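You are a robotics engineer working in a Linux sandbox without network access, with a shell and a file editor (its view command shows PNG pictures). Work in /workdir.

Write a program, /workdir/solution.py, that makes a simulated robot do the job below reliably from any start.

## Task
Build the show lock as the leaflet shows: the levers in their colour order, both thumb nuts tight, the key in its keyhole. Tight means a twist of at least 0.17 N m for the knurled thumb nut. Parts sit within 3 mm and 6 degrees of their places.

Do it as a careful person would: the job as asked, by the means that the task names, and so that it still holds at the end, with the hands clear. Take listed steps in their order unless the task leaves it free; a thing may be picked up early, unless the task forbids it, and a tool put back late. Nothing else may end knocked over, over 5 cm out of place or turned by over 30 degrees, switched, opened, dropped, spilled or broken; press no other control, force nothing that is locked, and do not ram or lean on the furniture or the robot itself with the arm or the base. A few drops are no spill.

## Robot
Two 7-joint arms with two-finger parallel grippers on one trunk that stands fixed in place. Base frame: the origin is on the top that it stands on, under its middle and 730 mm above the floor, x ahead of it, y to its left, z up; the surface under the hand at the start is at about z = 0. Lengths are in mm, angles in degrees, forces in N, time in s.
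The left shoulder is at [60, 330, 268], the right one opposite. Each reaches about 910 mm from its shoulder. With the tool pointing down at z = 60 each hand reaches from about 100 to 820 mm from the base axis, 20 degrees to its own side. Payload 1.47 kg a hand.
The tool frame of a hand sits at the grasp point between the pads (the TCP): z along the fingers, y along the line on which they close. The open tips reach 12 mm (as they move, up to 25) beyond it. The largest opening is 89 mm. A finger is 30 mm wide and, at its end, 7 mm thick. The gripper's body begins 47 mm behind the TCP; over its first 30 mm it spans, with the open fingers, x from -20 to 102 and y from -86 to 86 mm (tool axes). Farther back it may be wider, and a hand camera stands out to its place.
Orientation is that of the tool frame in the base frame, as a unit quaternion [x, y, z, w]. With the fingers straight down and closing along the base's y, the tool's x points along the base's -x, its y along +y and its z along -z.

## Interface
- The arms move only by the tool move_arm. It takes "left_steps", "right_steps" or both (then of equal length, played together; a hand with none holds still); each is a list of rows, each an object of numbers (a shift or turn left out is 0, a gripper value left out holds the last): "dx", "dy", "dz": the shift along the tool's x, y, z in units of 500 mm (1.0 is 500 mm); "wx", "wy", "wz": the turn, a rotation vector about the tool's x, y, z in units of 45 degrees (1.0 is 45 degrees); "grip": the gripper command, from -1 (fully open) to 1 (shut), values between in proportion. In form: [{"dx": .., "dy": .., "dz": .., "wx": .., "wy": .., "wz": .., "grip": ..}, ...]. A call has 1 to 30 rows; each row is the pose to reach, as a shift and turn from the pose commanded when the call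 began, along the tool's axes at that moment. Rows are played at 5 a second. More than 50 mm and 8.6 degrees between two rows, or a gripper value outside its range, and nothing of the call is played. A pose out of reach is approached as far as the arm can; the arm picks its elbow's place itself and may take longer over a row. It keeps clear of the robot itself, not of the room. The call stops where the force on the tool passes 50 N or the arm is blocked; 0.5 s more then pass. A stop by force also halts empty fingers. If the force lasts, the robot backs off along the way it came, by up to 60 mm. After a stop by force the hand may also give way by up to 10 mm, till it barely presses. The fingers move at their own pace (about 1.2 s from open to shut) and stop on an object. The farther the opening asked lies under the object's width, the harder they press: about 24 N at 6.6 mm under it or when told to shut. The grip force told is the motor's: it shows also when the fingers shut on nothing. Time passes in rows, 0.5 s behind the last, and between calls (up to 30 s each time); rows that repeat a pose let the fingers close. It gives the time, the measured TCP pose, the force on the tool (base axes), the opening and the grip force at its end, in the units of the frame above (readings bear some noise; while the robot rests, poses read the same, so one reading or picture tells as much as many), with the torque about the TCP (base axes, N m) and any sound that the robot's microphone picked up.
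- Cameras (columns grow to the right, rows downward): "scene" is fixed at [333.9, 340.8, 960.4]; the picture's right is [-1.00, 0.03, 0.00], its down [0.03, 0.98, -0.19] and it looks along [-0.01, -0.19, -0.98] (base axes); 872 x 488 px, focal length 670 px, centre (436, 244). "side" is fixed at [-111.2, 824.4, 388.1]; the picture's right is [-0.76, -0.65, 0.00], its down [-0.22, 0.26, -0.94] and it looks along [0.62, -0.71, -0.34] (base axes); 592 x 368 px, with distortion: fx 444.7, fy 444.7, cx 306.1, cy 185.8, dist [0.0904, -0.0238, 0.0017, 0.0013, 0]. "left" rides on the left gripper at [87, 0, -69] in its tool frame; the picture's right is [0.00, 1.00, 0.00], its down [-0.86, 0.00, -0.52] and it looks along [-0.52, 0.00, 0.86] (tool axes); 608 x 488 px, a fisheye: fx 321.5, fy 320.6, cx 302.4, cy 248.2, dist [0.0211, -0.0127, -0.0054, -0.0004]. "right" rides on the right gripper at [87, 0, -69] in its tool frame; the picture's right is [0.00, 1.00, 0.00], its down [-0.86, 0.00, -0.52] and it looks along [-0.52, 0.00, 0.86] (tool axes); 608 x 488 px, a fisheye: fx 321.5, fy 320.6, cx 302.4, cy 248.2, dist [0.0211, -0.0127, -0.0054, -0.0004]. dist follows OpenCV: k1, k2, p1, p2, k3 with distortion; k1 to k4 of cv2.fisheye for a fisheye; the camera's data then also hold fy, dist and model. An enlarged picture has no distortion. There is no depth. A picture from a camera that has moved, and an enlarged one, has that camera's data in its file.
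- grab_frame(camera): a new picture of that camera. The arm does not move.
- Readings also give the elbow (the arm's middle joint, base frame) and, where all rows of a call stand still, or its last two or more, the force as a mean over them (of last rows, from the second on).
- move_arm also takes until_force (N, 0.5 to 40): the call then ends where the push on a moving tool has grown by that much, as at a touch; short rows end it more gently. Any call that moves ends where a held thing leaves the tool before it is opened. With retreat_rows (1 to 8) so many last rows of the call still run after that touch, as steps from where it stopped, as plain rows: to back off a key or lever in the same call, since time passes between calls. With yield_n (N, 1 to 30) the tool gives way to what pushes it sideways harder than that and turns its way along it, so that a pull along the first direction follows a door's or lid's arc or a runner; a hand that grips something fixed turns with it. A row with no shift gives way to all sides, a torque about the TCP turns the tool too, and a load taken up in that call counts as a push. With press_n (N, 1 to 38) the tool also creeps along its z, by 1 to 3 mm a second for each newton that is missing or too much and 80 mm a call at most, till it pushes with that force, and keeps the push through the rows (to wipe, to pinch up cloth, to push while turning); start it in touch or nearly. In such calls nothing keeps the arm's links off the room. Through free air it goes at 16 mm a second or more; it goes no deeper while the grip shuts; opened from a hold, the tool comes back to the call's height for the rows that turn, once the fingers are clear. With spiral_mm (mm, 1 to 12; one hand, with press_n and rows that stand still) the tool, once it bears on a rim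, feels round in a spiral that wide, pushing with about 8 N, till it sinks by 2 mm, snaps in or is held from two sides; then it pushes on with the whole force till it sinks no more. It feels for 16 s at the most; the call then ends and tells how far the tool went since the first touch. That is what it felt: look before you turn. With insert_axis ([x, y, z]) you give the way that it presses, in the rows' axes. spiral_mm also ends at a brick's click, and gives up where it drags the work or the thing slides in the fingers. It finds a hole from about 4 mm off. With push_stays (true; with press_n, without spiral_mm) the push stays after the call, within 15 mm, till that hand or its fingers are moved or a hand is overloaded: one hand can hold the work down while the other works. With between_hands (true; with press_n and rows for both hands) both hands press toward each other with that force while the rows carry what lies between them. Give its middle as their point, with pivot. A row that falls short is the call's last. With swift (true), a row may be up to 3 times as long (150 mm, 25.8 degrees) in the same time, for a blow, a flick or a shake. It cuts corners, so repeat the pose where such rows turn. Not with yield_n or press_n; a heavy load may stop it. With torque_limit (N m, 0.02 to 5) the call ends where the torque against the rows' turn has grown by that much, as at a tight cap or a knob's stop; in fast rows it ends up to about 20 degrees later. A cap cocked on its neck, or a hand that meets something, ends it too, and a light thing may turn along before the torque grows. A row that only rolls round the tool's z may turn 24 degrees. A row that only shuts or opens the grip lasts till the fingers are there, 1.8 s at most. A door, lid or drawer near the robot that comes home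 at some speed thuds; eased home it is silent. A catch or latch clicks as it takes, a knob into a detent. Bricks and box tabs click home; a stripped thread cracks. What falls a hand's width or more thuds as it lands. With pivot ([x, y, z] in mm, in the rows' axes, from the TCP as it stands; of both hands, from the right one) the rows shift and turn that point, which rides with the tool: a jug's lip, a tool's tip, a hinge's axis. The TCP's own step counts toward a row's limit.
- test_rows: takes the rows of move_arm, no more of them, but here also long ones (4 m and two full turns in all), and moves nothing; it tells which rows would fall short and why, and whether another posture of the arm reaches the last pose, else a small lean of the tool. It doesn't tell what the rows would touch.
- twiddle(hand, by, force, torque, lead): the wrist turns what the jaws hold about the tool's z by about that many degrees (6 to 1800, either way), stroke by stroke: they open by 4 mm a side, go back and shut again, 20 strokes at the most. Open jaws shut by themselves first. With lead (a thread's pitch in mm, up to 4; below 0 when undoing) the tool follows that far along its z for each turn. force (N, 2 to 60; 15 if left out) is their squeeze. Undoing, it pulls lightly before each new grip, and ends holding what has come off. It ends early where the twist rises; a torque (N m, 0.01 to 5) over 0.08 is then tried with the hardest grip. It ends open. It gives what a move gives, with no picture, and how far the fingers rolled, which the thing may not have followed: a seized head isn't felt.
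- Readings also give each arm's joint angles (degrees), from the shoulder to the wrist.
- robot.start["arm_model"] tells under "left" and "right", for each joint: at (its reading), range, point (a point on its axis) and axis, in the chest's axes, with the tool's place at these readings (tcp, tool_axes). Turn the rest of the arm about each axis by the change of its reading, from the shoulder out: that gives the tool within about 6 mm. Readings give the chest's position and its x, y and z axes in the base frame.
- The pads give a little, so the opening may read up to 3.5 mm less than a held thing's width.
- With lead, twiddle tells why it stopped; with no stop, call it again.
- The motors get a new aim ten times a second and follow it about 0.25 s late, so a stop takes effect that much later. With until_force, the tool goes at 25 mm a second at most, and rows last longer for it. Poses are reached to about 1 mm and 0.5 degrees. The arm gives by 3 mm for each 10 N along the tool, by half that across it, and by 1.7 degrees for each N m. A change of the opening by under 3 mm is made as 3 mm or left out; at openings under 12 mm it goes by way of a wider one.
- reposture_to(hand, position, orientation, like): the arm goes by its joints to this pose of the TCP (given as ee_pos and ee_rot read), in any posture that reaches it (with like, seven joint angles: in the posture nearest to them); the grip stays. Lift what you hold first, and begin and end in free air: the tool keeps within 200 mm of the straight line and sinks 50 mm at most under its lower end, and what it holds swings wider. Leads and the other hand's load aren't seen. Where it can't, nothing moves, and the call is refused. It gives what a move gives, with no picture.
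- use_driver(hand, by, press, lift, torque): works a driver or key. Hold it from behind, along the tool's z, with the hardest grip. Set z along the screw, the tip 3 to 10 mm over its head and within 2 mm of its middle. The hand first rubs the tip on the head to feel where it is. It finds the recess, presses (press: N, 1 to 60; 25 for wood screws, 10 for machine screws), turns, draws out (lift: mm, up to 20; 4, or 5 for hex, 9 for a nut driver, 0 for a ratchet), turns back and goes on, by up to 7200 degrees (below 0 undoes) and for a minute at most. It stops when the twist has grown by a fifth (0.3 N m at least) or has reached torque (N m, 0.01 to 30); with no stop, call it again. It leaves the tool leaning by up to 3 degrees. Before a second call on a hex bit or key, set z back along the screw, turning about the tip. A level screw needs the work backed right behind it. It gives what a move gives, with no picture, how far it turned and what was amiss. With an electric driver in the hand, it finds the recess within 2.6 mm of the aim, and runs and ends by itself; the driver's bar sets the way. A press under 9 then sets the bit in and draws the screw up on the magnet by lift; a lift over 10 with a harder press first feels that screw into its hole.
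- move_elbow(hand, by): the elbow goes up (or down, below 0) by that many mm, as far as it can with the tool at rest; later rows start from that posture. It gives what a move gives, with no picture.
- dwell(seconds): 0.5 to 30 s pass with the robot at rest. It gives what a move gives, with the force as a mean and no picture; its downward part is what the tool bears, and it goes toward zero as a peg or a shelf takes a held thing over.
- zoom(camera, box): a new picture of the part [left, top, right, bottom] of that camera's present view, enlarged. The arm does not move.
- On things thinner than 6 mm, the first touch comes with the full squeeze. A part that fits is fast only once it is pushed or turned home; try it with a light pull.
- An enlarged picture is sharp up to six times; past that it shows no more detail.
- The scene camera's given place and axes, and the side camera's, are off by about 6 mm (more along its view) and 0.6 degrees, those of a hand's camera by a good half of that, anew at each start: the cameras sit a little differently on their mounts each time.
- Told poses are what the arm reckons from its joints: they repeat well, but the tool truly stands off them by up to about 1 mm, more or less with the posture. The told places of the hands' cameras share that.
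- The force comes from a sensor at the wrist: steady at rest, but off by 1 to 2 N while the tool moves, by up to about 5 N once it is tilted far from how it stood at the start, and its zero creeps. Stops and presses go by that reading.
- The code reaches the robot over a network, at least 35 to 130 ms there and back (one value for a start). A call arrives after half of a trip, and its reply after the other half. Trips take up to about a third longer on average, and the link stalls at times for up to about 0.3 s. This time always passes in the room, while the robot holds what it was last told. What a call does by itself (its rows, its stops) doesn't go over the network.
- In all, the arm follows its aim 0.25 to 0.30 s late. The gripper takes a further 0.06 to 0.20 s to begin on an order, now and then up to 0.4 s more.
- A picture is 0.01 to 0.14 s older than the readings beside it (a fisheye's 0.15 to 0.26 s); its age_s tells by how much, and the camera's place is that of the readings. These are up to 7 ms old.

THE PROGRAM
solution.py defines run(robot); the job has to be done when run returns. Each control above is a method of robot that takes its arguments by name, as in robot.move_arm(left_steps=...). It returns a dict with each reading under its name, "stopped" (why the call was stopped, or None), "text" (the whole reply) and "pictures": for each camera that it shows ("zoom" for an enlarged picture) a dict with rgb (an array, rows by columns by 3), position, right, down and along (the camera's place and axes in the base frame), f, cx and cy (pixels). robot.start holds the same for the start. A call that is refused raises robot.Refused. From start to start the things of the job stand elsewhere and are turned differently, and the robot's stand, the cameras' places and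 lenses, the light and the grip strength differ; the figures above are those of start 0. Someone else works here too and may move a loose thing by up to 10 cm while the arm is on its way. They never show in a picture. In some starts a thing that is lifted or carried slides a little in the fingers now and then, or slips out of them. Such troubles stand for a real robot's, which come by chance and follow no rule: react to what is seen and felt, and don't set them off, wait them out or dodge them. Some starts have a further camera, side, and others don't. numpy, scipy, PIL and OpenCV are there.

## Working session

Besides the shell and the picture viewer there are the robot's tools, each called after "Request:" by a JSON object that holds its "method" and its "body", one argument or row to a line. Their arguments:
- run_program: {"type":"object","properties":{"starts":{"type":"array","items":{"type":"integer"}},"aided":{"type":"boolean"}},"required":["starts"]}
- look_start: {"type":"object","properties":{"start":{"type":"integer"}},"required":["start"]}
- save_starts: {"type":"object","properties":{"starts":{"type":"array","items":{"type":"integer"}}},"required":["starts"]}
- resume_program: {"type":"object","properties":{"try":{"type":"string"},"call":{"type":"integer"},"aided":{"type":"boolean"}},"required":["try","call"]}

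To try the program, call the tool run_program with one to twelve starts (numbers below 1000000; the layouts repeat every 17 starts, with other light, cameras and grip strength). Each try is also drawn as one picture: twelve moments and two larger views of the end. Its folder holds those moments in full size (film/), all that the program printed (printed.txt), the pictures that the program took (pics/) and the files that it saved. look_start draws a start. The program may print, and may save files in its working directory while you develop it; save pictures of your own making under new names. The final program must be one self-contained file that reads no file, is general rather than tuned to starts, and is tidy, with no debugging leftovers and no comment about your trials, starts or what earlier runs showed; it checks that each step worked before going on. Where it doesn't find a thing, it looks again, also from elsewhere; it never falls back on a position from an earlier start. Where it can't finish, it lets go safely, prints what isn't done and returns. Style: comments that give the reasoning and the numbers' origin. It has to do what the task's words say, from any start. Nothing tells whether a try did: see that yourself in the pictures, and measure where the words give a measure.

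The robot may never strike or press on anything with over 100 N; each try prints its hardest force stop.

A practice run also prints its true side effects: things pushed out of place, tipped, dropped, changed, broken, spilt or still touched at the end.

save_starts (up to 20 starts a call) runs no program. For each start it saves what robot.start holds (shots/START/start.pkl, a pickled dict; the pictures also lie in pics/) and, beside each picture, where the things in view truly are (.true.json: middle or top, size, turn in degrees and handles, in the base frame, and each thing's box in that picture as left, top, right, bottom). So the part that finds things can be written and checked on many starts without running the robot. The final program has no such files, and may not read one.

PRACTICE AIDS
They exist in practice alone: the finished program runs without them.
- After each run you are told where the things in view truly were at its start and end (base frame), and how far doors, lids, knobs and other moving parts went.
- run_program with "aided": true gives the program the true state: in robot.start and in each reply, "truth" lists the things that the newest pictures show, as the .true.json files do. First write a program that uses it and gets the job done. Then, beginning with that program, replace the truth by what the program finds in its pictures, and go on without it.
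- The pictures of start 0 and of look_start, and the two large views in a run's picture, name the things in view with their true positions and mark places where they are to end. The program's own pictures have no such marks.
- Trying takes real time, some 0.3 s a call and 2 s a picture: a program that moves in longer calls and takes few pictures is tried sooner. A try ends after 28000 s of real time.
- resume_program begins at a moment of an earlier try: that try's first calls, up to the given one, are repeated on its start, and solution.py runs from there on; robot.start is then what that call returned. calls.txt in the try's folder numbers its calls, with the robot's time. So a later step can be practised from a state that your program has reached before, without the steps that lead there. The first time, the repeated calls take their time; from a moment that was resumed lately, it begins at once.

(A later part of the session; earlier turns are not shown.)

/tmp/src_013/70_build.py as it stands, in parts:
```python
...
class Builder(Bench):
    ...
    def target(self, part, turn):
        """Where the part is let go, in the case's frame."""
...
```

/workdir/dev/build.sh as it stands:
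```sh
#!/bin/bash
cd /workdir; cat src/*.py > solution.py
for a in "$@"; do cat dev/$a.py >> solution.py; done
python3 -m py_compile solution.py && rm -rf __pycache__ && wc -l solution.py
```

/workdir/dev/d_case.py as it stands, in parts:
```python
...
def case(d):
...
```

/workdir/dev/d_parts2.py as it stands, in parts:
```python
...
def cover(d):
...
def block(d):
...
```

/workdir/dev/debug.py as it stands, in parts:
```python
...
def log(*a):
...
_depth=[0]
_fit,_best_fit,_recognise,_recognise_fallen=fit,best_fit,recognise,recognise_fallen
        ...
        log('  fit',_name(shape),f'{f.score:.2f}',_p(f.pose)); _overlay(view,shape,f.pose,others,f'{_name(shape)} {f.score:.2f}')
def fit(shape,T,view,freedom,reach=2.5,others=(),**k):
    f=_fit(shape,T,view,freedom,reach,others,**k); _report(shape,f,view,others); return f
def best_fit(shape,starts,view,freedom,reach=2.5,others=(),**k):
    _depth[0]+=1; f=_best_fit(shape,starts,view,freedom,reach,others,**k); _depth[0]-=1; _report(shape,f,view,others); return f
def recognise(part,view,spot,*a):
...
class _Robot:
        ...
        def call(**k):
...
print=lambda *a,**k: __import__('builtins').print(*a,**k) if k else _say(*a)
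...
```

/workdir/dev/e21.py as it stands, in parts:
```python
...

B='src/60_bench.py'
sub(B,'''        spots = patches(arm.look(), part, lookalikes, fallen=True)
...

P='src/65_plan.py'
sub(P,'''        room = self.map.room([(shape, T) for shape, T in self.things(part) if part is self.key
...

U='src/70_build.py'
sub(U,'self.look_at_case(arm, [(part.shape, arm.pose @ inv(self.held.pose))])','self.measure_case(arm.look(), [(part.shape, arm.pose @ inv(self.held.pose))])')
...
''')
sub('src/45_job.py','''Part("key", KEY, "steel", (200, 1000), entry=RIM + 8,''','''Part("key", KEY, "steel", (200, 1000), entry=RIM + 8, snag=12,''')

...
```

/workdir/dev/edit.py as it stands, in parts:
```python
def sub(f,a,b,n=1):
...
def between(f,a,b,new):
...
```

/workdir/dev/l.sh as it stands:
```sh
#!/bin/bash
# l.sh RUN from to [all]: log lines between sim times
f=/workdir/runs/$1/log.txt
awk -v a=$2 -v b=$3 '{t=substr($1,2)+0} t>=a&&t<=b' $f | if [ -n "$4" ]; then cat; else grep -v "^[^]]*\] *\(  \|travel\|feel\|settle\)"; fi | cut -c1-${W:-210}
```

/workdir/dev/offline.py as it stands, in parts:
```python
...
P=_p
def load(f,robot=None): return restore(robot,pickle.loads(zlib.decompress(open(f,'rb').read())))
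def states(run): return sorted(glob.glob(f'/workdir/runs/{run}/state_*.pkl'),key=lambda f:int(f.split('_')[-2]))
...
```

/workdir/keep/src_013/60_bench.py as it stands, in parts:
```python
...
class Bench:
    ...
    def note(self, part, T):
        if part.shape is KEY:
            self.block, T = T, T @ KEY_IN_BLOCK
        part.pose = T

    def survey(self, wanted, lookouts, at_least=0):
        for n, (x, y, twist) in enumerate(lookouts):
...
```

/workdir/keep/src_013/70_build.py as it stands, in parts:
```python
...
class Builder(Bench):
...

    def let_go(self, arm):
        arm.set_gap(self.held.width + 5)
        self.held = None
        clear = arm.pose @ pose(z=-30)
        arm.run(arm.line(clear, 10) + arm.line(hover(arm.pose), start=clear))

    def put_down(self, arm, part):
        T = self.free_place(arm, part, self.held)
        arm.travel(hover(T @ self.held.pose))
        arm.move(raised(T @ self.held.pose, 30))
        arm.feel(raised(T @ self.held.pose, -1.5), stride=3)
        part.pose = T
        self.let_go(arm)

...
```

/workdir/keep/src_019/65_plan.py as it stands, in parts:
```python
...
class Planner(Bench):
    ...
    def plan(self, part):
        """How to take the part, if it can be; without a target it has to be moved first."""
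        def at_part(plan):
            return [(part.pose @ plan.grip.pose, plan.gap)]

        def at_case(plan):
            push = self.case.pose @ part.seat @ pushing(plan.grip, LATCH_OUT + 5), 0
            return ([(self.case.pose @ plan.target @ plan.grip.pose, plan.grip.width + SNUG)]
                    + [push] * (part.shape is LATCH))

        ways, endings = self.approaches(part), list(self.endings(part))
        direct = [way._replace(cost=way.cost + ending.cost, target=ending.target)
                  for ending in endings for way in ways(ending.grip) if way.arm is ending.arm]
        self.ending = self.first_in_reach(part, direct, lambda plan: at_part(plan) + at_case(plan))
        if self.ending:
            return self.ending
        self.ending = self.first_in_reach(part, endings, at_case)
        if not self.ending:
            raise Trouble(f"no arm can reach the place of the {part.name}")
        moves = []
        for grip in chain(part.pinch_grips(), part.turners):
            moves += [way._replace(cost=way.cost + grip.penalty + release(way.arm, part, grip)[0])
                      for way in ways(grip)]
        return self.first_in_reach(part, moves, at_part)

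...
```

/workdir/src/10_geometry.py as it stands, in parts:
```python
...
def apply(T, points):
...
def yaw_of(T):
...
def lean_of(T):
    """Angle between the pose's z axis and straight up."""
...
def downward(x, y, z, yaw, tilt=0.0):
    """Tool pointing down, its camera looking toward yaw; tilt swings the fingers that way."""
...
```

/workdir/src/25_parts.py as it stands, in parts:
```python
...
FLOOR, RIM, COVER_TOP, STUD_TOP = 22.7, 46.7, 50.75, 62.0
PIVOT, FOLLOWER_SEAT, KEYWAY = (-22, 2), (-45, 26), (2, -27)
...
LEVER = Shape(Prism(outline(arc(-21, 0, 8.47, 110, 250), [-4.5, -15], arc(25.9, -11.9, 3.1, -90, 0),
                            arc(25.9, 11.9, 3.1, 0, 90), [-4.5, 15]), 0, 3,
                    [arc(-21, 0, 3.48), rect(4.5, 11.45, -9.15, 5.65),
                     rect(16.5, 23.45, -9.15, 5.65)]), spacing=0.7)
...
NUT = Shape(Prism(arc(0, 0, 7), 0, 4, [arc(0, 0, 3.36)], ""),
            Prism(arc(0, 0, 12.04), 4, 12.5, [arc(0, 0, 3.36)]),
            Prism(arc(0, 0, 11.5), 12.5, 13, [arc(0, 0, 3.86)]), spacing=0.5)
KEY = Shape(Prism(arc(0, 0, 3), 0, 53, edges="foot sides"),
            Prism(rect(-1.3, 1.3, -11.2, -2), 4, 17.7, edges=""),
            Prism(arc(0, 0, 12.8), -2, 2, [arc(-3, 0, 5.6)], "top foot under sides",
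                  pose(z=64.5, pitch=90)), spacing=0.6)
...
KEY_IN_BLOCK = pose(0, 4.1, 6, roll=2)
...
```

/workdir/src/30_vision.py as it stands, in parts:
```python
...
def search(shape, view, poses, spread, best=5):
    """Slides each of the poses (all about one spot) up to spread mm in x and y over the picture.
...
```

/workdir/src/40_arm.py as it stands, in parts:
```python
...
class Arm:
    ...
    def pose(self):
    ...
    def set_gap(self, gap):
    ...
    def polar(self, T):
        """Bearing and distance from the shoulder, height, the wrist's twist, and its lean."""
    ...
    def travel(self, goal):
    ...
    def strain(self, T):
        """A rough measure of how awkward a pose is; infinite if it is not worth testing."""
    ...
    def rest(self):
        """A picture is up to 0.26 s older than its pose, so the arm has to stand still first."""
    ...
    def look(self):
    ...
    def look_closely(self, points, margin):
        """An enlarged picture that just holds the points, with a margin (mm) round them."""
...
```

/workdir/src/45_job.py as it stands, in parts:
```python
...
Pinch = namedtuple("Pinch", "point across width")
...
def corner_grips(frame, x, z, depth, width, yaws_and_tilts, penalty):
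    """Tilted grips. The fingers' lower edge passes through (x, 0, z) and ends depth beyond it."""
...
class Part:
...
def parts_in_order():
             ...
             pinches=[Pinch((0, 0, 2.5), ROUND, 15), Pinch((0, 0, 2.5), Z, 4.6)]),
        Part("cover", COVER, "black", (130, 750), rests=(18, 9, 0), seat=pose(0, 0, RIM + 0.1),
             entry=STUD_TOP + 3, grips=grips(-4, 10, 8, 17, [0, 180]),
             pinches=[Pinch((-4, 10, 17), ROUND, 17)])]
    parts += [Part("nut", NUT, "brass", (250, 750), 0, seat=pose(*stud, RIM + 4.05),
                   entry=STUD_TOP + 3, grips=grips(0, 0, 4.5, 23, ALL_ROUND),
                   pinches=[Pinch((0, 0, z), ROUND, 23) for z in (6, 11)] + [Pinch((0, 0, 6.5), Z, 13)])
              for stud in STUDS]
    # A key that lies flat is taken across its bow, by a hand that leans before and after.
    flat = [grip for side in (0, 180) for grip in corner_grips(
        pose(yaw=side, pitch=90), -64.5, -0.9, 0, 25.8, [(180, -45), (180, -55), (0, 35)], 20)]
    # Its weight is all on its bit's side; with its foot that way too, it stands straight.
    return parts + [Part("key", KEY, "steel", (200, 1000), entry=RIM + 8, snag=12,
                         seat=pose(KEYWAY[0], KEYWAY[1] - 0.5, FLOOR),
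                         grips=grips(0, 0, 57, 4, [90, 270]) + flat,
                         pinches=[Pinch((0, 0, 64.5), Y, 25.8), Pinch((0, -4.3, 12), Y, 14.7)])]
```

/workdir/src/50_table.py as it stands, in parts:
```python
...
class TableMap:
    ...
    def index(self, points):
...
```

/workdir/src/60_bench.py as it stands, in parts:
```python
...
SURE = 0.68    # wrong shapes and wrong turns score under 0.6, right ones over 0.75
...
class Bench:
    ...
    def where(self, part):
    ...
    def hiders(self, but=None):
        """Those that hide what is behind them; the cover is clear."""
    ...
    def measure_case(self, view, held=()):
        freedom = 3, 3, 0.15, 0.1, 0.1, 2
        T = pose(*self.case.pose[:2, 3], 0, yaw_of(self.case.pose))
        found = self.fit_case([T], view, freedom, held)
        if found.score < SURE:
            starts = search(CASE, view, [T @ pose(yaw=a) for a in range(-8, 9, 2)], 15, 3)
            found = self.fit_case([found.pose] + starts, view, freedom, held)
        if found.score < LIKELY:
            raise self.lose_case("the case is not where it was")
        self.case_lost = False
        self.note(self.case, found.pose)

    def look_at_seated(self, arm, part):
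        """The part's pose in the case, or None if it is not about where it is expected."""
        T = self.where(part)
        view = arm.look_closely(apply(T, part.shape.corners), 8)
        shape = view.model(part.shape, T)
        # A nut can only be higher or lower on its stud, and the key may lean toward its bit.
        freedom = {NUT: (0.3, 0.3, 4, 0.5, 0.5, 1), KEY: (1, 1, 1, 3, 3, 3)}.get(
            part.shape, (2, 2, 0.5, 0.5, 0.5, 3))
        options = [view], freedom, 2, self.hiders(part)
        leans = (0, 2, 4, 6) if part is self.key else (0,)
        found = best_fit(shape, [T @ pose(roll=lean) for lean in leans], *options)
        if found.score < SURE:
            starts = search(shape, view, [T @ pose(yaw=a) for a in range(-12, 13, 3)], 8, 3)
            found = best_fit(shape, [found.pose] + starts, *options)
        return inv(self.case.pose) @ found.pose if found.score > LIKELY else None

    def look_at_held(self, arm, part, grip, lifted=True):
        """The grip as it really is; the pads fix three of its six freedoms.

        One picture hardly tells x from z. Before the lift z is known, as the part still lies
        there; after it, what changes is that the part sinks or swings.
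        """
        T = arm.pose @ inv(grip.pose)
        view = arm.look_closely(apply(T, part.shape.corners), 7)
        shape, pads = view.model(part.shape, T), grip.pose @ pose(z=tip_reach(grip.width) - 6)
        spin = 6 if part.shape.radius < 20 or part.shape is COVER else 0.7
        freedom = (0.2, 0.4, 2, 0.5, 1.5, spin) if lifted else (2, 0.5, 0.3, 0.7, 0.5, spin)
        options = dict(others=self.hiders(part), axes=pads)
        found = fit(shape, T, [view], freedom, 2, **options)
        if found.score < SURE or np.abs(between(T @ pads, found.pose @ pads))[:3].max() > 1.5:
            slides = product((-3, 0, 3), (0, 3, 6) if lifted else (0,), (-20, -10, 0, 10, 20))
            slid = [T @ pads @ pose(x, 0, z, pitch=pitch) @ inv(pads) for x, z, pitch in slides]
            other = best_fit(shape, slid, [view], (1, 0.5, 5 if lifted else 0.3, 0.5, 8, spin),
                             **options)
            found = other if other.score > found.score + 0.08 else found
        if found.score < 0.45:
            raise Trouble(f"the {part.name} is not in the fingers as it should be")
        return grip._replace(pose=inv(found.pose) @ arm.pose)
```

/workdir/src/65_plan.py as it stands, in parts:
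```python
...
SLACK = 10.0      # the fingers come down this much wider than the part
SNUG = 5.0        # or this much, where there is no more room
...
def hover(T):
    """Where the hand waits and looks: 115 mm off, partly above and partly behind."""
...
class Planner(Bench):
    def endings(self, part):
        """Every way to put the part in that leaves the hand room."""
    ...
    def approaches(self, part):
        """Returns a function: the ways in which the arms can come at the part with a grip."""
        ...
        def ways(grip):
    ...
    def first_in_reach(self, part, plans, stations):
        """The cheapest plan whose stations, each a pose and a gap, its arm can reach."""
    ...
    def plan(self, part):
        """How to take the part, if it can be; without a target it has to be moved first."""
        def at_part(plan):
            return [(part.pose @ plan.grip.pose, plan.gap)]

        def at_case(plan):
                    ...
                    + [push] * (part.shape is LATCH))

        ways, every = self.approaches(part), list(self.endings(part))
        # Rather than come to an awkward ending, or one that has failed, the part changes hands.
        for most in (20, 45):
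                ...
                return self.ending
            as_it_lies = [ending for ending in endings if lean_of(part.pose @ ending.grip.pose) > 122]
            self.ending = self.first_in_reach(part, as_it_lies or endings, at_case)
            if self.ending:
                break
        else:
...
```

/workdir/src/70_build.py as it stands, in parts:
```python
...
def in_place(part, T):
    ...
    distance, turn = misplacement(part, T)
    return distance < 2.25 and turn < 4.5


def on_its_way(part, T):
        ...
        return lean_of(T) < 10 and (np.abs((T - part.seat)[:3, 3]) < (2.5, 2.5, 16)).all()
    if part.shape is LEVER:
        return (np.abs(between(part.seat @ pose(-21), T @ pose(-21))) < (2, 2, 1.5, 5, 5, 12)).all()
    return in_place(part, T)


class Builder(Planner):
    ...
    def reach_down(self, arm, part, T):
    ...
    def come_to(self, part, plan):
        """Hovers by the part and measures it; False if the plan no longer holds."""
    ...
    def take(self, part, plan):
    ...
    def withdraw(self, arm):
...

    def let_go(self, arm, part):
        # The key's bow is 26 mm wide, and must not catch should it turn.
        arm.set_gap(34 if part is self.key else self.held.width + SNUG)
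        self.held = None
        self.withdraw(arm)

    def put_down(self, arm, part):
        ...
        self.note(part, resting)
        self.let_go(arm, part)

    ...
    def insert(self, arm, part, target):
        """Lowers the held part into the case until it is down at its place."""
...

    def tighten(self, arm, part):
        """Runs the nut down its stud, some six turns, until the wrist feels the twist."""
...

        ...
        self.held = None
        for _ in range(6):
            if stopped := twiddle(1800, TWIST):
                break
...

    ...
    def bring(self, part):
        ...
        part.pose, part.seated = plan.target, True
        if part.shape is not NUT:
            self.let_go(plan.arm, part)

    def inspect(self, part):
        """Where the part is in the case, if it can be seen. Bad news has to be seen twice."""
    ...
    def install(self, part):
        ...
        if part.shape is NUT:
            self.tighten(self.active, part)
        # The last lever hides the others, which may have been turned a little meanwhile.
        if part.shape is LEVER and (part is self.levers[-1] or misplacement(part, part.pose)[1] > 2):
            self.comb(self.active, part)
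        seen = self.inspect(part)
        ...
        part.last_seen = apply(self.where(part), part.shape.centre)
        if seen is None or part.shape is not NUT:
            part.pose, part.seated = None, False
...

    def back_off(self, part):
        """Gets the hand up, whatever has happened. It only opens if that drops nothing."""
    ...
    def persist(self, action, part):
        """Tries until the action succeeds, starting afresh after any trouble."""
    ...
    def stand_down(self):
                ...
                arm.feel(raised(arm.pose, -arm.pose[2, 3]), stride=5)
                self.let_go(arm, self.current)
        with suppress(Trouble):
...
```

```bash
cd /workdir; W=200 dev/l.sh 023_start80 2493 2730 all | grep -v "fit \|settle\|feel\|move_arm" | cut -c1-200 | head -60; cat dev/offline.py; ls runs/023_start80/state_13*
```

```text
[2493s c1232] confirm key True (392.8,175.8,3.8 y169.1 l90.9)
[2493s c1232] find key (392.8,175.8,3.8 y169.1 l90.9)
[2493s c1234] plan === key (392.8,175.8,3.8 y169.1 l90.9) right cost 8.3 gap 35.8 pick [ 61. 658.  26.  43.  -0.   0.  -0.] RELAY w25.8
[2500s c1236] travel right [ 61. 659. 141.  43.] J [ 42.  47.  32.  69. -24.  71. -31.] elbow [ 223. -146.  436.]
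[2512s c1246] look_at_held key change [-0.33  0.49  0.08 -1.1   0.57  1.34] gap 26.1
[2515s c1248] free_place (126.2,-158.7,3.4 y110.7 l90.5)(126.2,-158.7,3.0 y118.9 l90.0)
[2522s c1249] travel right [ 58. 246. 139. -27.] J [ 30. -46.  29. 166.  24.  58.   8.] elbow [-108. -398.  505.]
[2532s c1255] plan === key (126.2,-158.7,3.0 y118.9 l90.0) right cost 29.8 gap 35.8 pick [ 58. 244.  30. 146.   6.  45.  -2.] place [ 70. 559.  94. 105.]
[2544s c1258] travel right [ 54. 290. 126. 150.] J [  75.   13.  -29.  124.   13.   90. -169.] elbow [ 114. -231.  543.]
[2556s c1268] look_at_held key change [ 0.3   0.29 -0.1  -0.38  0.21  0.1 ] gap 26.1
[2568s c1271] travel right [ 70. 559. 172. 105.] J [ 98.  22. -15. 106. -46.  62. -64.] elbow [  50. -172.  520.]
[2569s c1273] look_at_held key change [ 0.33  0.1  -0.52 -0.75 -0.98  0.79] gap 26.1
[2573s c1278] look_at_held key change [ 0.04 -0.1  -0.37 -0.08 -0.12 -0.06] gap 26.1
[2578s c1281] fall_short TROUBLE the right arm has fallen short of its goal
[2578s c1281] PRINT Another attempt is needed: the right arm has fallen short of its goal.
[2582s c1284] free_place (161.5,113.9,3.0 y147.3 l89.1)(161.5,113.9,3.0 y28.7 l90.0)
[2592s c1286] travel right [ 65. 375. 125.  55.] J [  80.  -13.  -33.  156.   64.   40. -126.] elbow [  84. -358.  563.]
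[2601s c1290] recover done
[2606s c1292] travel right [ 55. 400. 330.  55.] J [ 58. -16.  -2. 116.  -1.  79. -55.] elbow [  46. -356.  564.]
[2607s c1293]    reposture_to {'hand': 'right', 'position': [289.33057454041847, -2.43918228440333, 330.0], 'like': [55.0, -20, 0, 120, 0, 75, np.float64(-55.00122358944097)], 'orientation': [0.573567
[2607s c1295] plan === key (161.5,113.9,3.0 y28.7 l90.0) right cost 4.5 gap 35.8 pick [ 71. 409.  26.  48.   0.   0.   0.] RELAY w25.8
[2612s c1297] travel right [ 71. 409. 142.  48.] J [ 63.  -5.   8. 137.   1.  47. -49.] elbow [  66. -302.  564.]
[2625s c1308] look_at_held key change [ 0.48  0.64 -0.06 -0.11  0.12 -0.85] gap 26.1
[2628s c1309] install TROUBLE the part has slipped out of the fingers
[2628s c1309] PRINT Another attempt is needed: the part has slipped out of the fingers.
[2634s c1312] recover done
[2638s c1314] travel right [ 66. 716. 168.  57.] J [ 56.  47.  10.  63.  11.  61. -66.] elbow [ 193. -119.  431.]
[2643s c1318] travel right [ 67. 711. 169.   3.] J [72. 37. -6. 82.  8. 42. -7.] elbow [ 133. -125.  471.]
[2644s c1321]   test: right hand would fall short: row 16, 17, 18, 19, 20, 21, 22, 23, 24, 25, 26, 27, 28, 29 (row 16: the arm is st
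[2653s c1324] travel right [ 69. 699. 166. 135.] J [  65.   57.   11.   42.   -9.   82. -132.] elbow [166. -78. 385.]
[2659s c1329] travel right [ 74. 428. 198. 131.] J [  46.    5.   21.  115.   12.   74. -142.] elbow [  98. -262.  555.]
[2660s c1332] fallen? key [177.  74.  46.] True 0.82 (161.1,112.0,4.1 y30.5 l90.1)
[2660s c1333]   test: right hand would fall short: row 22, 23, 24, 25, 26, 27 (row 22: the arm would meet the robot's body; short by
[2670s c1336] travel right [ 75. 437. 118.  42.] J [ 45.   1.  28. 137.   5.  39. -47.] elbow [  79. -276.  560.]
[2671s c1339] confirm key True (161.4,112.1,3.0 y31.3 l90.0)
[2671s c1339] find key (161.4,112.1,3.0 y31.3 l90.0)
[2671s c1341] plan === key (161.4,112.1,3.0 y31.3 l90.0) right cost 4.8 gap 35.8 pick [  71.  410.   26. -129.   -0.    0.    0.] RELAY w25.8
[2687s c1344] travel right [  71.  411.  142. -129.] J [ 37.  -5.  33. 137.   4.  47. 126.] elbow [  56. -297.  564.]
[2700s c1355] look_at_held key change [ 0.23  0.32 -0.03  0.07  0.06 -0.45] gap 26.1
[2703s c1357] free_place (181.0,6.3,3.0 y154.5 l89.7)(181.0,6.3,3.0 y150.6 l90.0)
[2713s c1359] travel right [ 69. 421. 141.  -9.] J [ 42.  -3.  26. 135.   2.  47.   7.] elbow [  68. -291.  563.]
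[2723s c1365] plan === key (181.0,6.3,3.0 y150.6 l90.0) right cost 4.4 gap 35.8 pick [ 69. 421.  26.  -8.  -0.   0.  -0.] RELAY w25.8
[2728s c1367] travel right [ 69. 421. 141.  -8.] J [ 41.  -3.  28. 135.   2.  47.   7.] elbow [  69. -290.  563.]
from env import *
import zlib,re
_src=open('/workdir/dev/debug.py').read()
exec(_src[_src.index('def _all(s)'):_src.index('_install=')],globals())
exec(_src[_src.index('def _p(T)'):_src.index('def _overlay')],globals())
P=_p
def load(f,robot=None): return restore(robot,pickle.loads(zlib.decompress(open(f,'rb').read())))
def states(run): return sorted(glob.glob(f'/workdir/runs/{run}/state_*.pkl'),key=lambda f:int(f.split('_')[-2]))
def shots(run):
    d=f'/workdir/runs/{run}'; calls=[l.split() for l in open(d+'/calls.txt')]
    n=[int(c[0]) for c in calls if len(c)>3 and c[3] in('zoom','grab_frame')]
    files=[f for f in sorted(glob.glob(d+'/pics/*.png'),key=lambda f:int(f.split('/')[-1].split('_')[0])) if not f.split('/')[-1].startswith('000')]
    return dict(zip(n[-len(files):],files))
np.set_printoptions(suppress=True,linewidth=200,precision=2)
runs/023_start80/state_1312_key.pkl
runs/023_start80/state_1363_key.pkl
runs/023_start80/state_1384_key.pkl
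```

```bash
cd /workdir/dev; cat > t23.py <<'EOF'
from offline import *
b=load('/workdir/runs/023_start80/state_1363_key.pkl'); k=b.key
print(P(k.pose)); ways=b.approaches(k)
for e in b.endings(k):
    T=b.case.pose@e.target@e.grip.pose; U=k.pose@e.grip.pose
    print(e.arm.side,round(e.cost,1),'place',np.round(e.arm.polar(T)),'pick',np.round(e.arm.polar(U)),round(lean_of(U)),round(e.arm.strain(U),1),[(w.arm.side,round(w.cost,1)) for w in ways(e.grip)])
EOF
python3 t23.py; cat ../src/20_shapes.py | sed -n '/def settles/,$p'
```

```text
(181.0,6.3,3.0 y150.6 l90.0)
left 0.6 place [-32. 257. 105. 118.   0.  -0.   0.] pick [ -57.  299.    3. -152.   90.   -4.    4.] 90 inf []
left 0.3 place [-32. 257. 105. -62.  -0.   0.   0.] pick [-57. 299.   3.  28. -90.   4.   4.] 90 inf []
left inf place [ -35.  233.   94. -149.    0.  -45.    0.] pick [-59. 302.  30. -65.   6.  45.  -2.] 135 0.2 []
left inf place [ -35.  234.   99. -150.    0.  -35.    0.] pick [-58. 300.  29. -67.   7.  55.  -4.] 125 inf []
left 20.1 place [-29. 281.  94.  25.  -0. -45.  -0.] pick [ -59.  306.  -24.  -56. -161.   -4.  -66.] 45 inf []
left 20.1 place [-30. 280.  99.  25.  -0. -35.  -0.] pick [ -58.  304.  -23.  -55. -154.   -5.  -80.] 55 inf []
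left 23.0 place [ -29.  282.   89. -155.    0.   55.   -0.] pick [-60. 309. -25. 123. 167.   3. -52.] 35 inf []
right 0.1 place [ 67. 568. 105.  18.   0.  -0.   0.] pick [ 68. 439.   3.  82.  90.  -4.   4.] 90 inf []
right 4.1 place [  67.  568.  105. -162.   -0.    0.    0.] pick [ 68. 439.   3. -98. -90.   4.   4.] 90 inf []
right 48.6 place [ 70. 560.  94. 105.   0. -45.   0.] pick [ 69. 429.  30. 167.   6.  45.  -2.] 135 3.3 []
right 48.3 place [ 70. 560.  99. 106.   0. -35.   0.] pick [ 69. 434.  29. 165.   7.  55.  -4.] 125 inf []
right 24.3 place [ 65. 577.  94. -69.  -0. -45.  -0.] pick [  68.  428.  -24.  177. -161.   -4.  -66.] 45 inf []
right 21.2 place [ 65. 576.  99. -69.  -0. -35.  -0.] pick [  68.  433.  -23.  179. -154.   -5.  -80.] 55 inf []
right inf place [ 65. 577.  89. 111.   0.  55.  -0.] pick [ 68. 423. -25.  -5. 167.   3. -52.] 35 inf []
    def settles(self, down):
        """Which of its directions ends up pointing down if it is let go with this one down.

        It tips onto the face of its hull that lies under its centre of mass, again and again.
        """
        face = None
        while face != (face := np.argmin(self.hull[:, :3] @ down / self.hull[:, 3])):
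            down = self.hull[face, :3]
        return down

    def lowest(self, T):
        return apply(T, self.corners)[:, 2].min()

    def laid(self, T, down):
        """T, turned so that this direction of the shape points down, and set on the table."""
        axis = np.cross(T[:3, :3] @ down, -UP) + [1e-9, 0, 0]
        middle = pose(*apply(T, self.centre))
        T = middle @ step(np.r_[0, 0, 0, unit(axis) * angle(T[:3, :3] @ down, -UP)]) @ inv(middle) @ T
        return raised(T, -self.lowest(T))

    def settled(self, T):
        """A measured pose, rid of small errors if it is one at rest on the table."""
        down, resting = -T[2, :3], self.settles(-T[2, :3])
        if abs(self.lowest(T)) > 2:
            return T
        return self.laid(T, resting if angle(down, resting) < 60 / self.radius else down)
```

```bash
cd /workdir/dev; python3 - <<'EOF'
from edit import *
between('src/45_job.py',"    # A key that lies flat is taken","                         pinches=[Pinch((0, 0, 64.5)",
'''    # The key is held across its bow, so that the camera sees its ring and its bit. If it lies
    # flat, the hand leans one way to take it and the other way to put it in.
    flat = [grip for side in (0, 180) for grip in corner_grips(
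        pose(yaw=side, pitch=90), -64.5, -0.9, 0, 25.8, [(180, -45), (180, -55), (0, 35)], 20)]
    # It can lean farthest toward its bit; with its foot that way too, it leans less.
    return parts + [Part("key", KEY, "steel", (200, 1000), entry=RIM + 8, snag=12,
                         seat=pose(KEYWAY[0], KEYWAY[1] - 0.5, FLOOR),
                         grips=grips(0, 0, 52, 25.8, [0, 180]) + flat,
''')
sub('src/70_build.py',"    return distance < 2.25 and turn < 4.5\n","    return distance < 2.25 and turn < 4.5 and lean_of(T) < 3\n")
sub('src/70_build.py',"""    if part.shape is LEVER:
        return (np.abs(between(part.seat @ pose(-21)""","""    if part.shape is KEY:
        # Its bit is hidden, but it cannot have got down unless that was the right way round.
        return lean_of(T) < 10 and (np.abs((T - part.seat)[:3, 3]) < (8, 8, 5)).all()
    if part.shape is LEVER:
        return (np.abs(between(part.seat @ pose(-21)""")
sub('src/70_build.py',"""    def let_go(self, arm, part):
        # The key's bow is 26 mm wide, and must not catch should it turn.
        arm.set_gap(34 if part is self.key else self.held.width + SNUG)
""","""    def let_go(self, arm):
        arm.set_gap(self.held.width + SNUG)
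""")
sub('src/70_build.py',"self.let_go(arm, part)","self.let_go(arm)",0)
sub('src/70_build.py',"self.let_go(arm, self.current)","self.let_go(arm)",0)
sub('src/70_build.py',"""        if part.shape is not NUT:
            self.let_go(plan.arm, part)""","""        if part.shape not in (NUT, KEY):
            self.let_go(plan.arm)""")
between('src/70_build.py',"    def tighten(self, arm, part):","        for _ in range(6):\n            if stopped",
'''    def straddle(self, arm, part):
        """Gets the fingers round a seated part, unless they still are; it is not lifted again."""
        if not self.held:
            arm.set_gap(self.ending.grip.width + 1.5 * SLACK)
            arm.travel(hover(self.where(part) @ self.ending.grip.pose))
            arm.rest()
            self.measure_case(arm.look())
            self.reach_down(arm, part, self.where(part) @ self.ending.grip.pose)
        self.held = None

    def steady(self, arm, part):
        """Just let go, the key rocks and may stay leaning toward its bit.

        Fingers that stand 0.7 mm clear of its bow bring it to rest upright.
        """
        part.pose = part.seat
        self.straddle(arm, part)
        arm.set_gap(31)
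        arm.set_gap(27)
        arm.call("dwell", seconds=1.5)
        arm.set_gap(36)
        self.withdraw(arm)

    def tighten(self, arm, part):
        """Runs the nut down its stud, some six turns, until the wrist feels the twist."""
        def twiddle(by, torque):
            return arm.call("twiddle", hand=arm.side, by=by, torque=torque, lead=1.0)["stopped"]

        self.straddle(arm, part)
''')
sub('src/70_build.py',"""            self.tighten(self.active, part)
""","""            self.tighten(self.active, part)
        if part.shape is KEY:
            self.steady(self.active, part)
""")
sub('src/70_build.py',"if seen is None or part.shape is not NUT:","if seen is None or part.shape not in (NUT, KEY):")
between('src/60_bench.py',"        # A nut can only be higher","        if found.score < SURE:\n            starts = search(shape, view, [T @ pose(yaw=a) for a in range(-12, 13, 3)], 8, 3)\n            found = best_fit(shape, [found.pose]",
'''        # A nut can only be higher or lower on its stud, and the key can only lean in the cover.
        freedom = {NUT: (0.3, 0.3, 4, 0.5, 0.5, 1), KEY: (0.3, 0.3, 0.1, 3, 3, 3)}.get(
            part.shape, (2, 2, 0.5, 0.5, 0.5, 3))
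        leans, pivot = ((0, 2, 4, 6), pose(z=RIM - FLOOR)) if part is self.key else ((0,), None)
        options = [view], freedom, 2, self.hiders(part), pivot
        found = best_fit(shape, [T @ pose(roll=lean) for lean in leans], *options)
''')
sub('src/60_bench.py',"        view = arm.look_closely(apply(T, part.shape.corners), 7)\n        shape, pads",
"        # The taller it is, the farther its foot can swing.\n        view = arm.look_closely(apply(T, part.shape.corners), 6 + part.shape.high[2] / 10)\n        shape, pads")
sub('src/65_plan.py',"""        ways, every = self.approaches(part), list(self.endings(part))
""","""        ways, every = self.approaches(part), [e for e in self.endings(part) if e.cost < np.inf]
        # It is only turned over if there is no way to put it in as it lies.
        every = [e for e in every if lean_of(part.pose @ e.grip.pose) > 122] or every
""")
sub('src/65_plan.py',"""            as_it_lies = [ending for ending in endings if lean_of(part.pose @ ending.grip.pose) > 122]
            self.ending = self.first_in_reach(part, as_it_lies or endings, at_case)
""","""            self.ending = self.first_in_reach(part, endings, at_case)
""")
sub('dev/debug.py',"def best_fit(shape,starts,view,freedom,reach=2.5,others=(),**k):\n    _depth[0]+=1; f=_best_fit(shape,starts,view,freedom,reach,others,**k)","def best_fit(shape,starts,view,freedom,reach=2.5,others=(),*a,**k):\n    _depth[0]+=1; f=_best_fit(shape,starts,view,freedom,reach,others,*a,**k)")
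sub('dev/debug.py',"def fit(shape,T,view,freedom,reach=2.5,others=(),**k):\n    f=_fit(shape,T,view,freedom,reach,others,**k)","def fit(shape,T,view,freedom,reach=2.5,others=(),*a,**k):\n    f=_fit(shape,T,view,freedom,reach,others,*a,**k)")
EOF
cd ..
W=230 dev/l.sh 023_start69 300 338 all | grep -v "fit " | tail -8 | cut -c1-230; echo; W=230 dev/l.sh 023_start69 520 553 all | grep -v "fit " | tail -8; echo;  W=230 dev/l.sh 023_start81 495 530 all | grep -v "fit " | tail -8; echo;  W=230 dev/l.sh 023_start81 195 232 all | tail -12;
```

```text
[305s c181] travel right [ 73. 475. 144. -73.] J [ 57.   8.  28. 127. -44.  53. 114.] elbow [  86. -245.  552.]
[310s c183] feel left 0.82 off [-0.58 -0.34  0.61 -0.3  -0.36  0.2 ] F [0.4, -0.3, 0.6]
[318s c190] plan === latch bar (240.0,160.0,0.0 y-90.0 l0.0) right cost 3.7 gap 23.4 pick [ 68. 482.  28.  22.  -0.   0.   0.] place [ 75. 642.  51. -90.]
[328s c193] travel right [ 68. 482. 143.  21.] J [ 48.   9.  21. 122.  -4.  50. -18.] elbow [ 108. -248.  550.]
[334s c198] feel left 0.00 off [ 0.18  0.06  0.   -0.27  0.05  0.01] F [0.4, 0.8, 0.0]
[336s c200] fall_short TROUBLE the right arm has fallen short of its goal
[336s c200] PRINT Another attempt is needed: the right arm has fallen short of its goal.

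[529s c308] look_at_held bolt change [ 0.67  0.39  0.14 -0.19 -0.28  0.07] gap 38.1
[543s c311] travel left [  -4.  194.  145. -101.] J [   3.  -59.    1.  174.    1.   66. -102.] elbow [-165.  342.  463.]
[544s c313] look_at_held bolt change [-0.18  0.47 -0.6  -0.24  0.04 -0.28] gap 38.1
[548s c316] feel left 0.35 off [-0.35  0.46  0.35 -0.    0.03  0.05] F [0.0, -0.4, -1.4]
[549s c318] look_at_held bolt change [-0.04  0.23 -0.02  0.14 -0.1   0.05] gap 38.1
[549s c319] settle [-0.31  0.13 -0.14  0.02  0.01  0.02]
[552s c321] fall_short TROUBLE the left arm has fallen short of its goal
[552s c321] PRINT Another attempt is needed: the left arm has fallen short of its goal.

[511s c312] feel left 1.84 off [-0.43  0.03  1.85 -0.    0.    0.  ] F [0.4, 0.2, 0.8]
[517s c317] inspect >>> follower [0.9 0.2] [  -0.3    0.8    0.2   -0.1   -0.1 -179.9]
[517s c318]   test: right hand would fall short: row 22 (row 22: the arm is stretched; short by 4.0 mm and 1.0 degrees; another po
[517s c319]   test: right hand would fall short: row 14 (row 14: the arm is stretched; short by 4.0 mm and 1.0 degrees; another po
[517s c321] plan === red lever (486.7,218.9,18.2 y0.2 l0.0) right cost 16.6 gap 40.0 pick [ 50. 712.  44. 130.   0.  -0.   0.] place [ 71. 471.  51. -70.]
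[528s c324] fall_short TROUBLE the right arm has fallen short of its goal
[528s c324] PRINT Another attempt is needed: the right arm has fallen short of its goal.
[530s c325] recover done

[205s c128] travel right [ 63. 443. 179. -68.] J [ 33.  -5.  33. 131.  -9.  50.  77.] elbow [  61. -295.  564.]
[206s c130]   fit CASE 0.92 (243.1,119.0,3.6 y-178.8 l0.3)
[211s c132] travel right [  64.  535.  179. -139.] J [ 43.  23.  28.  96. -17.  72. 151.] elbow [ 159. -204.  519.]
[212s c134]   fit CASE 0.96 (244.3,115.9,3.4 y-178.8 l0.5)
[212s c134] calibrate right fix [ 0.66 -0.94  3.73 -0.23  0.24  0.38] case (241.8,117.2,0.1 y-179.1 l0.1)
[212s c137] plan === latch bar (327.3,315.0,0.1 y163.6 l0.1) right cost 5.4 gap 23.4 pick [ 71. 695.  29. -87.   0.   0.  -0.] place [ 76. 425.  51. -75.]
[221s c139] travel right [ 71. 694. 144. -87.] J [ 57.  57.  32.  50. -27.  79.  97.] elbow [184. -88. 389.]
[222s c141]   fit LATCH 0.95 (327.4,315.4,0.0 y163.7 l0.1)
[227s c144] feel left -0.30 off [-0.05 -0.31 -0.3  -0.07  0.18 -0.35] F [0.3, 0.0, 0.2]
[229s c145] settle [-0.43 -0.21  0.4   0.11 -0.19  0.12]
[230s c146] install TROUBLE the fingers do not hold the latch bar as they should
[230s c146] PRINT Another attempt is needed: the fingers do not hold the latch bar as they should.
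```

```bash
cd /workdir; sed -n '144,152p' runs/023_start81/calls.txt | cut -c1-250; W=200 dev/l.sh 023_start81 230 275 all | cut -c1-200 | head -24; echo; W=200 dev/l.sh 023_start80 240 300 all | cut -c1-200| head -30
```

```text
144 227.3 s move_arm
145 228.8 s move_arm
146 230.4 s move_arm
147 232.1 s dwell
148 233.6 s move_arm
149 237.7 s move_arm
150 238.2 s test_rows
151 245.0 s move_arm
152 250.3 s move_arm
[230s c146] install TROUBLE the fingers do not hold the latch bar as they should
[230s c146] PRINT Another attempt is needed: the fingers do not hold the latch bar as they should.
[238s c149] recover done
[250s c152] travel right [-25. 399. 330. -88.] J [-24. -16.  -0. 116.  -0.  79.  88.] elbow [  34. -319.  564.]
[251s c153]    reposture_to {'hand': 'right', 'position': [422.4231148146599, -499.1473046962798, 330.0], 'like': [-25.0, -20, 0, 120, 0, 75, np.float64(87.20350310159634)], 'orientation': [-0.5577197
[253s c155] travel left [ 55. 401. 330.   0.] J [-149.   45.  121.  113.  -38.   94.   34.] elbow [-79. 466. 494.]
[256s c156]    reposture_to {'hand': 'left', 'position': [289.33057454041847, 657.5608177155966, 330.0], 'like': [-55.0, -20, 0, 120, 0, 75, np.float64(0.15167805409953417)], 'orientation': [0.8863988
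[256s c159] plan === latch bar (327.4,315.4,0.0 y163.7 l0.1) left cost 10.4 gap 23.4 pick [ -1. 229.  33. -15.   0. -25.   0.] place [-67. 268.  55.  68.]
[264s c161] travel left [ -3. 257. 140. -13.] J [-26. -16.  32. 145.   3.  73. -14.] elbow [ 38. 288. 562.]
[265s c163]   fit LATCH 0.04 (330.1,313.8,0.0 y164.3 l0.1)
[270s c165] travel left [ -3. 268. 200.   4.] J [-16. -66.  22. 172.  26.  54. -15.] elbow [-172.  242.  432.]
[271s c168] fallen? latch bar [211. 302.  12.] True 0.74 (248.4,293.7,-1.0 y171.7 l4.4)
[271s c169] fallen? latch bar [520. 293.  12.] True 0.41 (551.8,249.7,-0.2 y88.5 l86.3)

[243s c141]    move_arm {'until_force': 4.0} | stopped in row 12 (right hand): TOUCH line, as far along as the tool got [386.5, 123.9, 34.3] F [-2.2, -2.9, -1.4] M [0.38, -0.42, 0.22] gap 28.1
[243s c141] feel left 3.02 off [-1.68  1.1   2.55 -0.12 -0.16 -0.06] F [-2.2, -2.9, -1.4]
[249s c147] plan === latch bar (400.0,160.0,0.0 y-90.0 l0.0) right cost 1.5 gap 23.4 pick [ 53. 562.  28.  37.  -0.   0.   0.] place [ 74. 489.  51. -79.]
[257s c149] travel right [ 53. 562. 143.  37.] J [ 22.  26.  36. 102. -18.  57. -25.] elbow [ 205. -239.  511.]
[258s c151]   fit LATCH 0.99 (404.4,160.7,-0.1 y-94.3 l0.1)
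[263s c154] feel left -0.24 off [ 0.74  0.41 -0.25 -0.07  0.06  0.34] F [-0.2, -0.4, 0.0]
[265s c155] settle [-0.2  -0.22  0.25  0.09  0.06 -0.14]
[266s c156] install TROUBLE the fingers do not hold the latch bar as they should
[266s c156] PRINT Another attempt is needed: the fingers do not hold the latch bar as they should.
[273s c159] recover done
[275s c163] plan === latch bar (404.4,160.7,-0.1 y-94.3 l0.1) right cost 9.5 gap 23.4 pick [ 53. 563.  28.  33.  -0.   0.   0.] place [ 74. 489.  51. -79.]
[278s c165] travel right [ 53. 563. 144.  33.] J [ 23.  26.  34. 101. -17.  58. -21.] elbow [ 203. -237.  512.]
[279s c167]   fit LATCH 0.13 (395.6,170.1,-0.1 y-95.4 l0.1)
[283s c169] travel right [ 55. 601. 198.  54.] J [  8.  27.  49. 102.  -5.  49. -55.] elbow [ 217. -268.  513.]
[284s c171]   fit CASE 0.85 (276.9,166.9,-0.0 y175.4 l0.0)
[284s c172] fallen? latch bar [391. 208.  12.] True 0.95 (390.6,211.2,-1.1 y-95.7 l1.0)
[284s c173] fallen? latch bar [595. 176.  12.] True 0.54 (615.4,134.1,-15.3 y-10.6 l12.5)
[284s c174] fallen? latch bar [331. 371.  12.] True 0.44 (357.3,358.3,16.4 y-76.6 l88.4)
[284s c175] fallen? latch bar [200. 142.  12.] True 0.34 (262.6,125.4,61.9 y172.5 l84.1)
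[300s c177] travel right [ 59. 642. 118.  42.] J [ 33.  42.  35.  84. -22.  57. -30.] elbow [ 235. -182.  457.]
```

```bash
cd /workdir; W=200 dev/l.sh 023_start69 336 400 all | grep -v "fit " | cut -c1-200 | head -16; echo; W=200 dev/l.sh 023_start69 552 680 | cut -c1-200| head -20; sed -n '196,202p;318,323p' runs/023_start69/calls.txt | cut -c1-200
```

```text
[336s c200] fall_short TROUBLE the right arm has fallen short of its goal
[336s c200] PRINT Another attempt is needed: the right arm has fallen short of its goal.
[342s c202] recover done
[350s c205] travel right [-25. 400. 329.  22.] J [ -1. -16. -20. 116.  -6.  79. -17.] elbow [  24. -347.  563.]
[352s c206]    reposture_to {'hand': 'right', 'position': [422.62311481465997, -499.1473046962798, 330.0], 'like': [-25.0, -20, 0, 120, 0, 75, np.float64(-22.07515022902942)], 'orientation': [0.999674
[353s c208] travel left [ 55. 400. 330.   0.] J [-150.   45.  122.  113.  -37.   93.   34.] elbow [-80. 464. 494.]
[356s c209]    reposture_to {'hand': 'left', 'position': [289.6796805416886, 657.456361993438, 330.0], 'like': [-54.973922709324654, -20, 0, 120, 0, 75, np.float64(0.052471821161248045)], 'orientation
[360s c214] plan === latch bar (241.1,159.4,-0.1 y-89.9 l0.1) left cost 14.6 gap 23.4 pick [-49. 278.  33. 139.  -0. -25.  -0.] place [-13. 171.  55.  -1.]
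[369s c217] travel left [-45. 256. 142. 135.] J [-11. -66.  41. 173.  65.  76.  76.] elbow [-181.  246.  421.]
[375s c221] travel left [-43. 248. 199. 134.] J [-22. -68.  59. 146.  34.  91.  98.] elbow [-166.  189.  401.]
[376s c224] fallen? latch bar [250. 110.  12.] True 0.87 (250.2,84.2,14.4 y-87.6 l163.5)
[376s c225] fallen? latch bar [261. 309.  12.] True 0.49 (287.3,256.2,57.1 y-15.0 l11.5)
[376s c226] fallen? latch bar [389. 339.  12.] True 0.49 (363.5,273.5,60.3 y78.5 l9.2)
[390s c228] travel left [-38. 276. 121. 109.] J [-20. -43.  46. 163.  56.  66.  56.] elbow [-90. 236. 507.]

[552s c321] fall_short TROUBLE the left arm has fallen short of its goal
[552s c321] PRINT Another attempt is needed: the left arm has fallen short of its goal.
[556s c324] free_place (280.0,460.0,0.0 y-60.0 l0.0)(280.0,460.0,0.0 y-60.0 l0.0)
[575s c330] recover done
[580s c335] plan === bolt (280.0,460.0,0.0 y-60.0 l0.0) left cost 12.0 gap 47.4 pick [  22.  258.   32. -172.   -0.   -0.   -0.] place [ -5. 194.  54.  80.]
[608s c352] look_at_held bolt change [ 0.41  0.02  0.04  0.08 -0.37 -0.2 ] gap 38.1
[624s c357] look_at_held bolt change [ 0.14 -0.33  0.16 -0.16  0.07  0.01] gap 38.1
[629s c362] look_at_held bolt change [ 0.11 -0.21 -0.01 -0.   -0.16 -0.04] gap 38.1
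[643s c371] inspect >>> bolt [0.7 0.2] [-0.6 -0.1  0.4 -0.1  0.1  0.1]
[649s c376] plan === sleeve (245.0,-11.8,-0.1 y128.7 l0.2) left cost 1.7 gap 25.0 pick [-62. 389.  38. 101.  -0.  -0.  -0.] place [ -1. 255.  61.  76.]
[666s c387] look_at_held sleeve change [ 0.27 -0.22  0.19  0.03 -0.05 -0.37] gap 15.0
[676s c391] look_at_held sleeve change [-0.01  0.48  0.23  0.08 -0.09  0.84] gap 15.0
196 328.9 s test_rows
197 330.9 s move_arm
198 333.5 s move_arm
199 334.9 s move_arm
200 335.9 s move_arm
201 337.4 s dwell
202 341.5 s move_arm
318 548.8 s zoom
319 549.0 s grab_frame
320 550.4 s move_arm
321 551.6 s move_arm
322 553.2 s dwell
323 555.8 s move_arm
```

```bash
cd /workdir; cat > dev/keytest.py <<'EOF'

# ---- key test (debug only)
def _assemble(s):
    sleeve,cover,key=s.parts[2],s.parts[10],s.key
    for p in (sleeve,cover,key): s.persist(s.install,p); s.done.append(p)
    def again(part,mode):
        key.pose,key.seated=s.where(key),False
        plan=s.plan(key); s.come_to(key,plan); s.take(key,plan); arm=plan.arm
        if mode=='drop':
            spot=s.case.pose[:3,3]+[s.chance.uniform(40,110),s.chance.uniform(130,170),0]
            spot=spot if s.case.pose[1,3]<250 else s.case.pose[:3,3]+[20,-150,0]
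            T=downward(spot[0],spot[1],150,yaw_of(arm.pose)+180); arm.travel(T); arm.rest(); _say('DROP'); arm.set_gap(50); arm.rest(); arm.set_gap(0)
            s.back_off(key); return True
        s.insert(arm,key,plan.target); key.pose,key.seated=plan.target,True
        if mode=='rough': arm.set_gap(40); s.let_go(arm); log('ROUGH'); s.inspect(key)
        return True
    for mode in ('plain','rough','plain','rough','drop'):
        log('MODE',mode); s.persist(lambda p: again(p,mode),key); s.persist(s.install,key)
Builder.assemble=_assemble
ATTEMPTS=10
_say0=_say
def _say(*a):
    log('PRINT',*a); __import__('builtins').print(f'[{_NOW[0]:.0f}s]',*[str(x).replace('Another attempt is needed: ','! ')[:90] for x in a])
EOF
dev/build.sh debug keytest; python3 - <<'EOF'
import re
s=open('/workdir/src/45_job.py').read(); print(s[s.index('    # The key is held'):])
EOF
cd dev; python3 - <<'EOF'
from offline import *
import glob
for r in ('023_start69','023_start75','023_start81','023_start76'):
    f=[f for f in states(r) if f.endswith('key.pkl')][0]; b=load(f); k=b.key
    k.pose=b.block.pose@KEY_IN_BLOCK; ways=b.approaches(k)
    print(r,KEY.radius,[(e.arm.side,round(e.cost,1),[round(w.cost,1) for w in ways(e.grip) if w.arm is e.arm]) for e in b.endings(k) if e.grip.penalty==0])
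EOF
```

```text
2363 solution.py
    # The key is held across its bow, so that the camera sees its ring and its bit. If it lies
    # flat, the hand leans one way to take it and the other way to put it in.
    flat = [grip for side in (0, 180) for grip in corner_grips(
        pose(yaw=side, pitch=90), -64.5, -0.9, 0, 25.8, [(180, -45), (180, -55), (0, 35)], 20)]
    # It can lean farthest toward its bit; with its foot that way too, it leans less.
    return parts + [Part("key", KEY, "steel", (200, 1000), entry=RIM + 8, snag=12,
                         seat=pose(KEYWAY[0], KEYWAY[1] - 0.5, FLOOR),
                         grips=grips(0, 0, 52, 25.8, [0, 180]) + flat,
                         pinches=[Pinch((0, 0, 64.5), Y, 25.8), Pinch((0, -4.3, 12), Y, 14.7)])]



023_start69 38.75338282758245 [('left', np.float64(0.1), [np.float64(1.3)]), ('left', np.float64(4.6), [np.float64(1.3)]), ('right', np.float64(7.7), []), ('right', np.float64(7.7), [])]
023_start75 38.75338282758245 [('left', np.float64(0.1), [np.float64(4.2)]), ('left', np.float64(2.5), [np.float64(4.4)]), ('right', np.float64(2.4), []), ('right', np.float64(0.1), [])]
023_start81 38.75338282758245 [('left', np.float64(0.2), [np.float64(1.2)]), ('left', np.float64(0.7), [np.float64(1.4)]), ('right', np.float64(0.3), []), ('right', np.float64(0.6), [])]
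023_start76 38.75338282758245 [('left', np.float64(0.7), [np.float64(1.4)]), ('left', np.float64(0.2), [np.float64(1.2)]), ('right', np.float64(0.1), [np.float64(8.6)]), ('right', np.float64(3.5), [np.float64(8.9)])]
```

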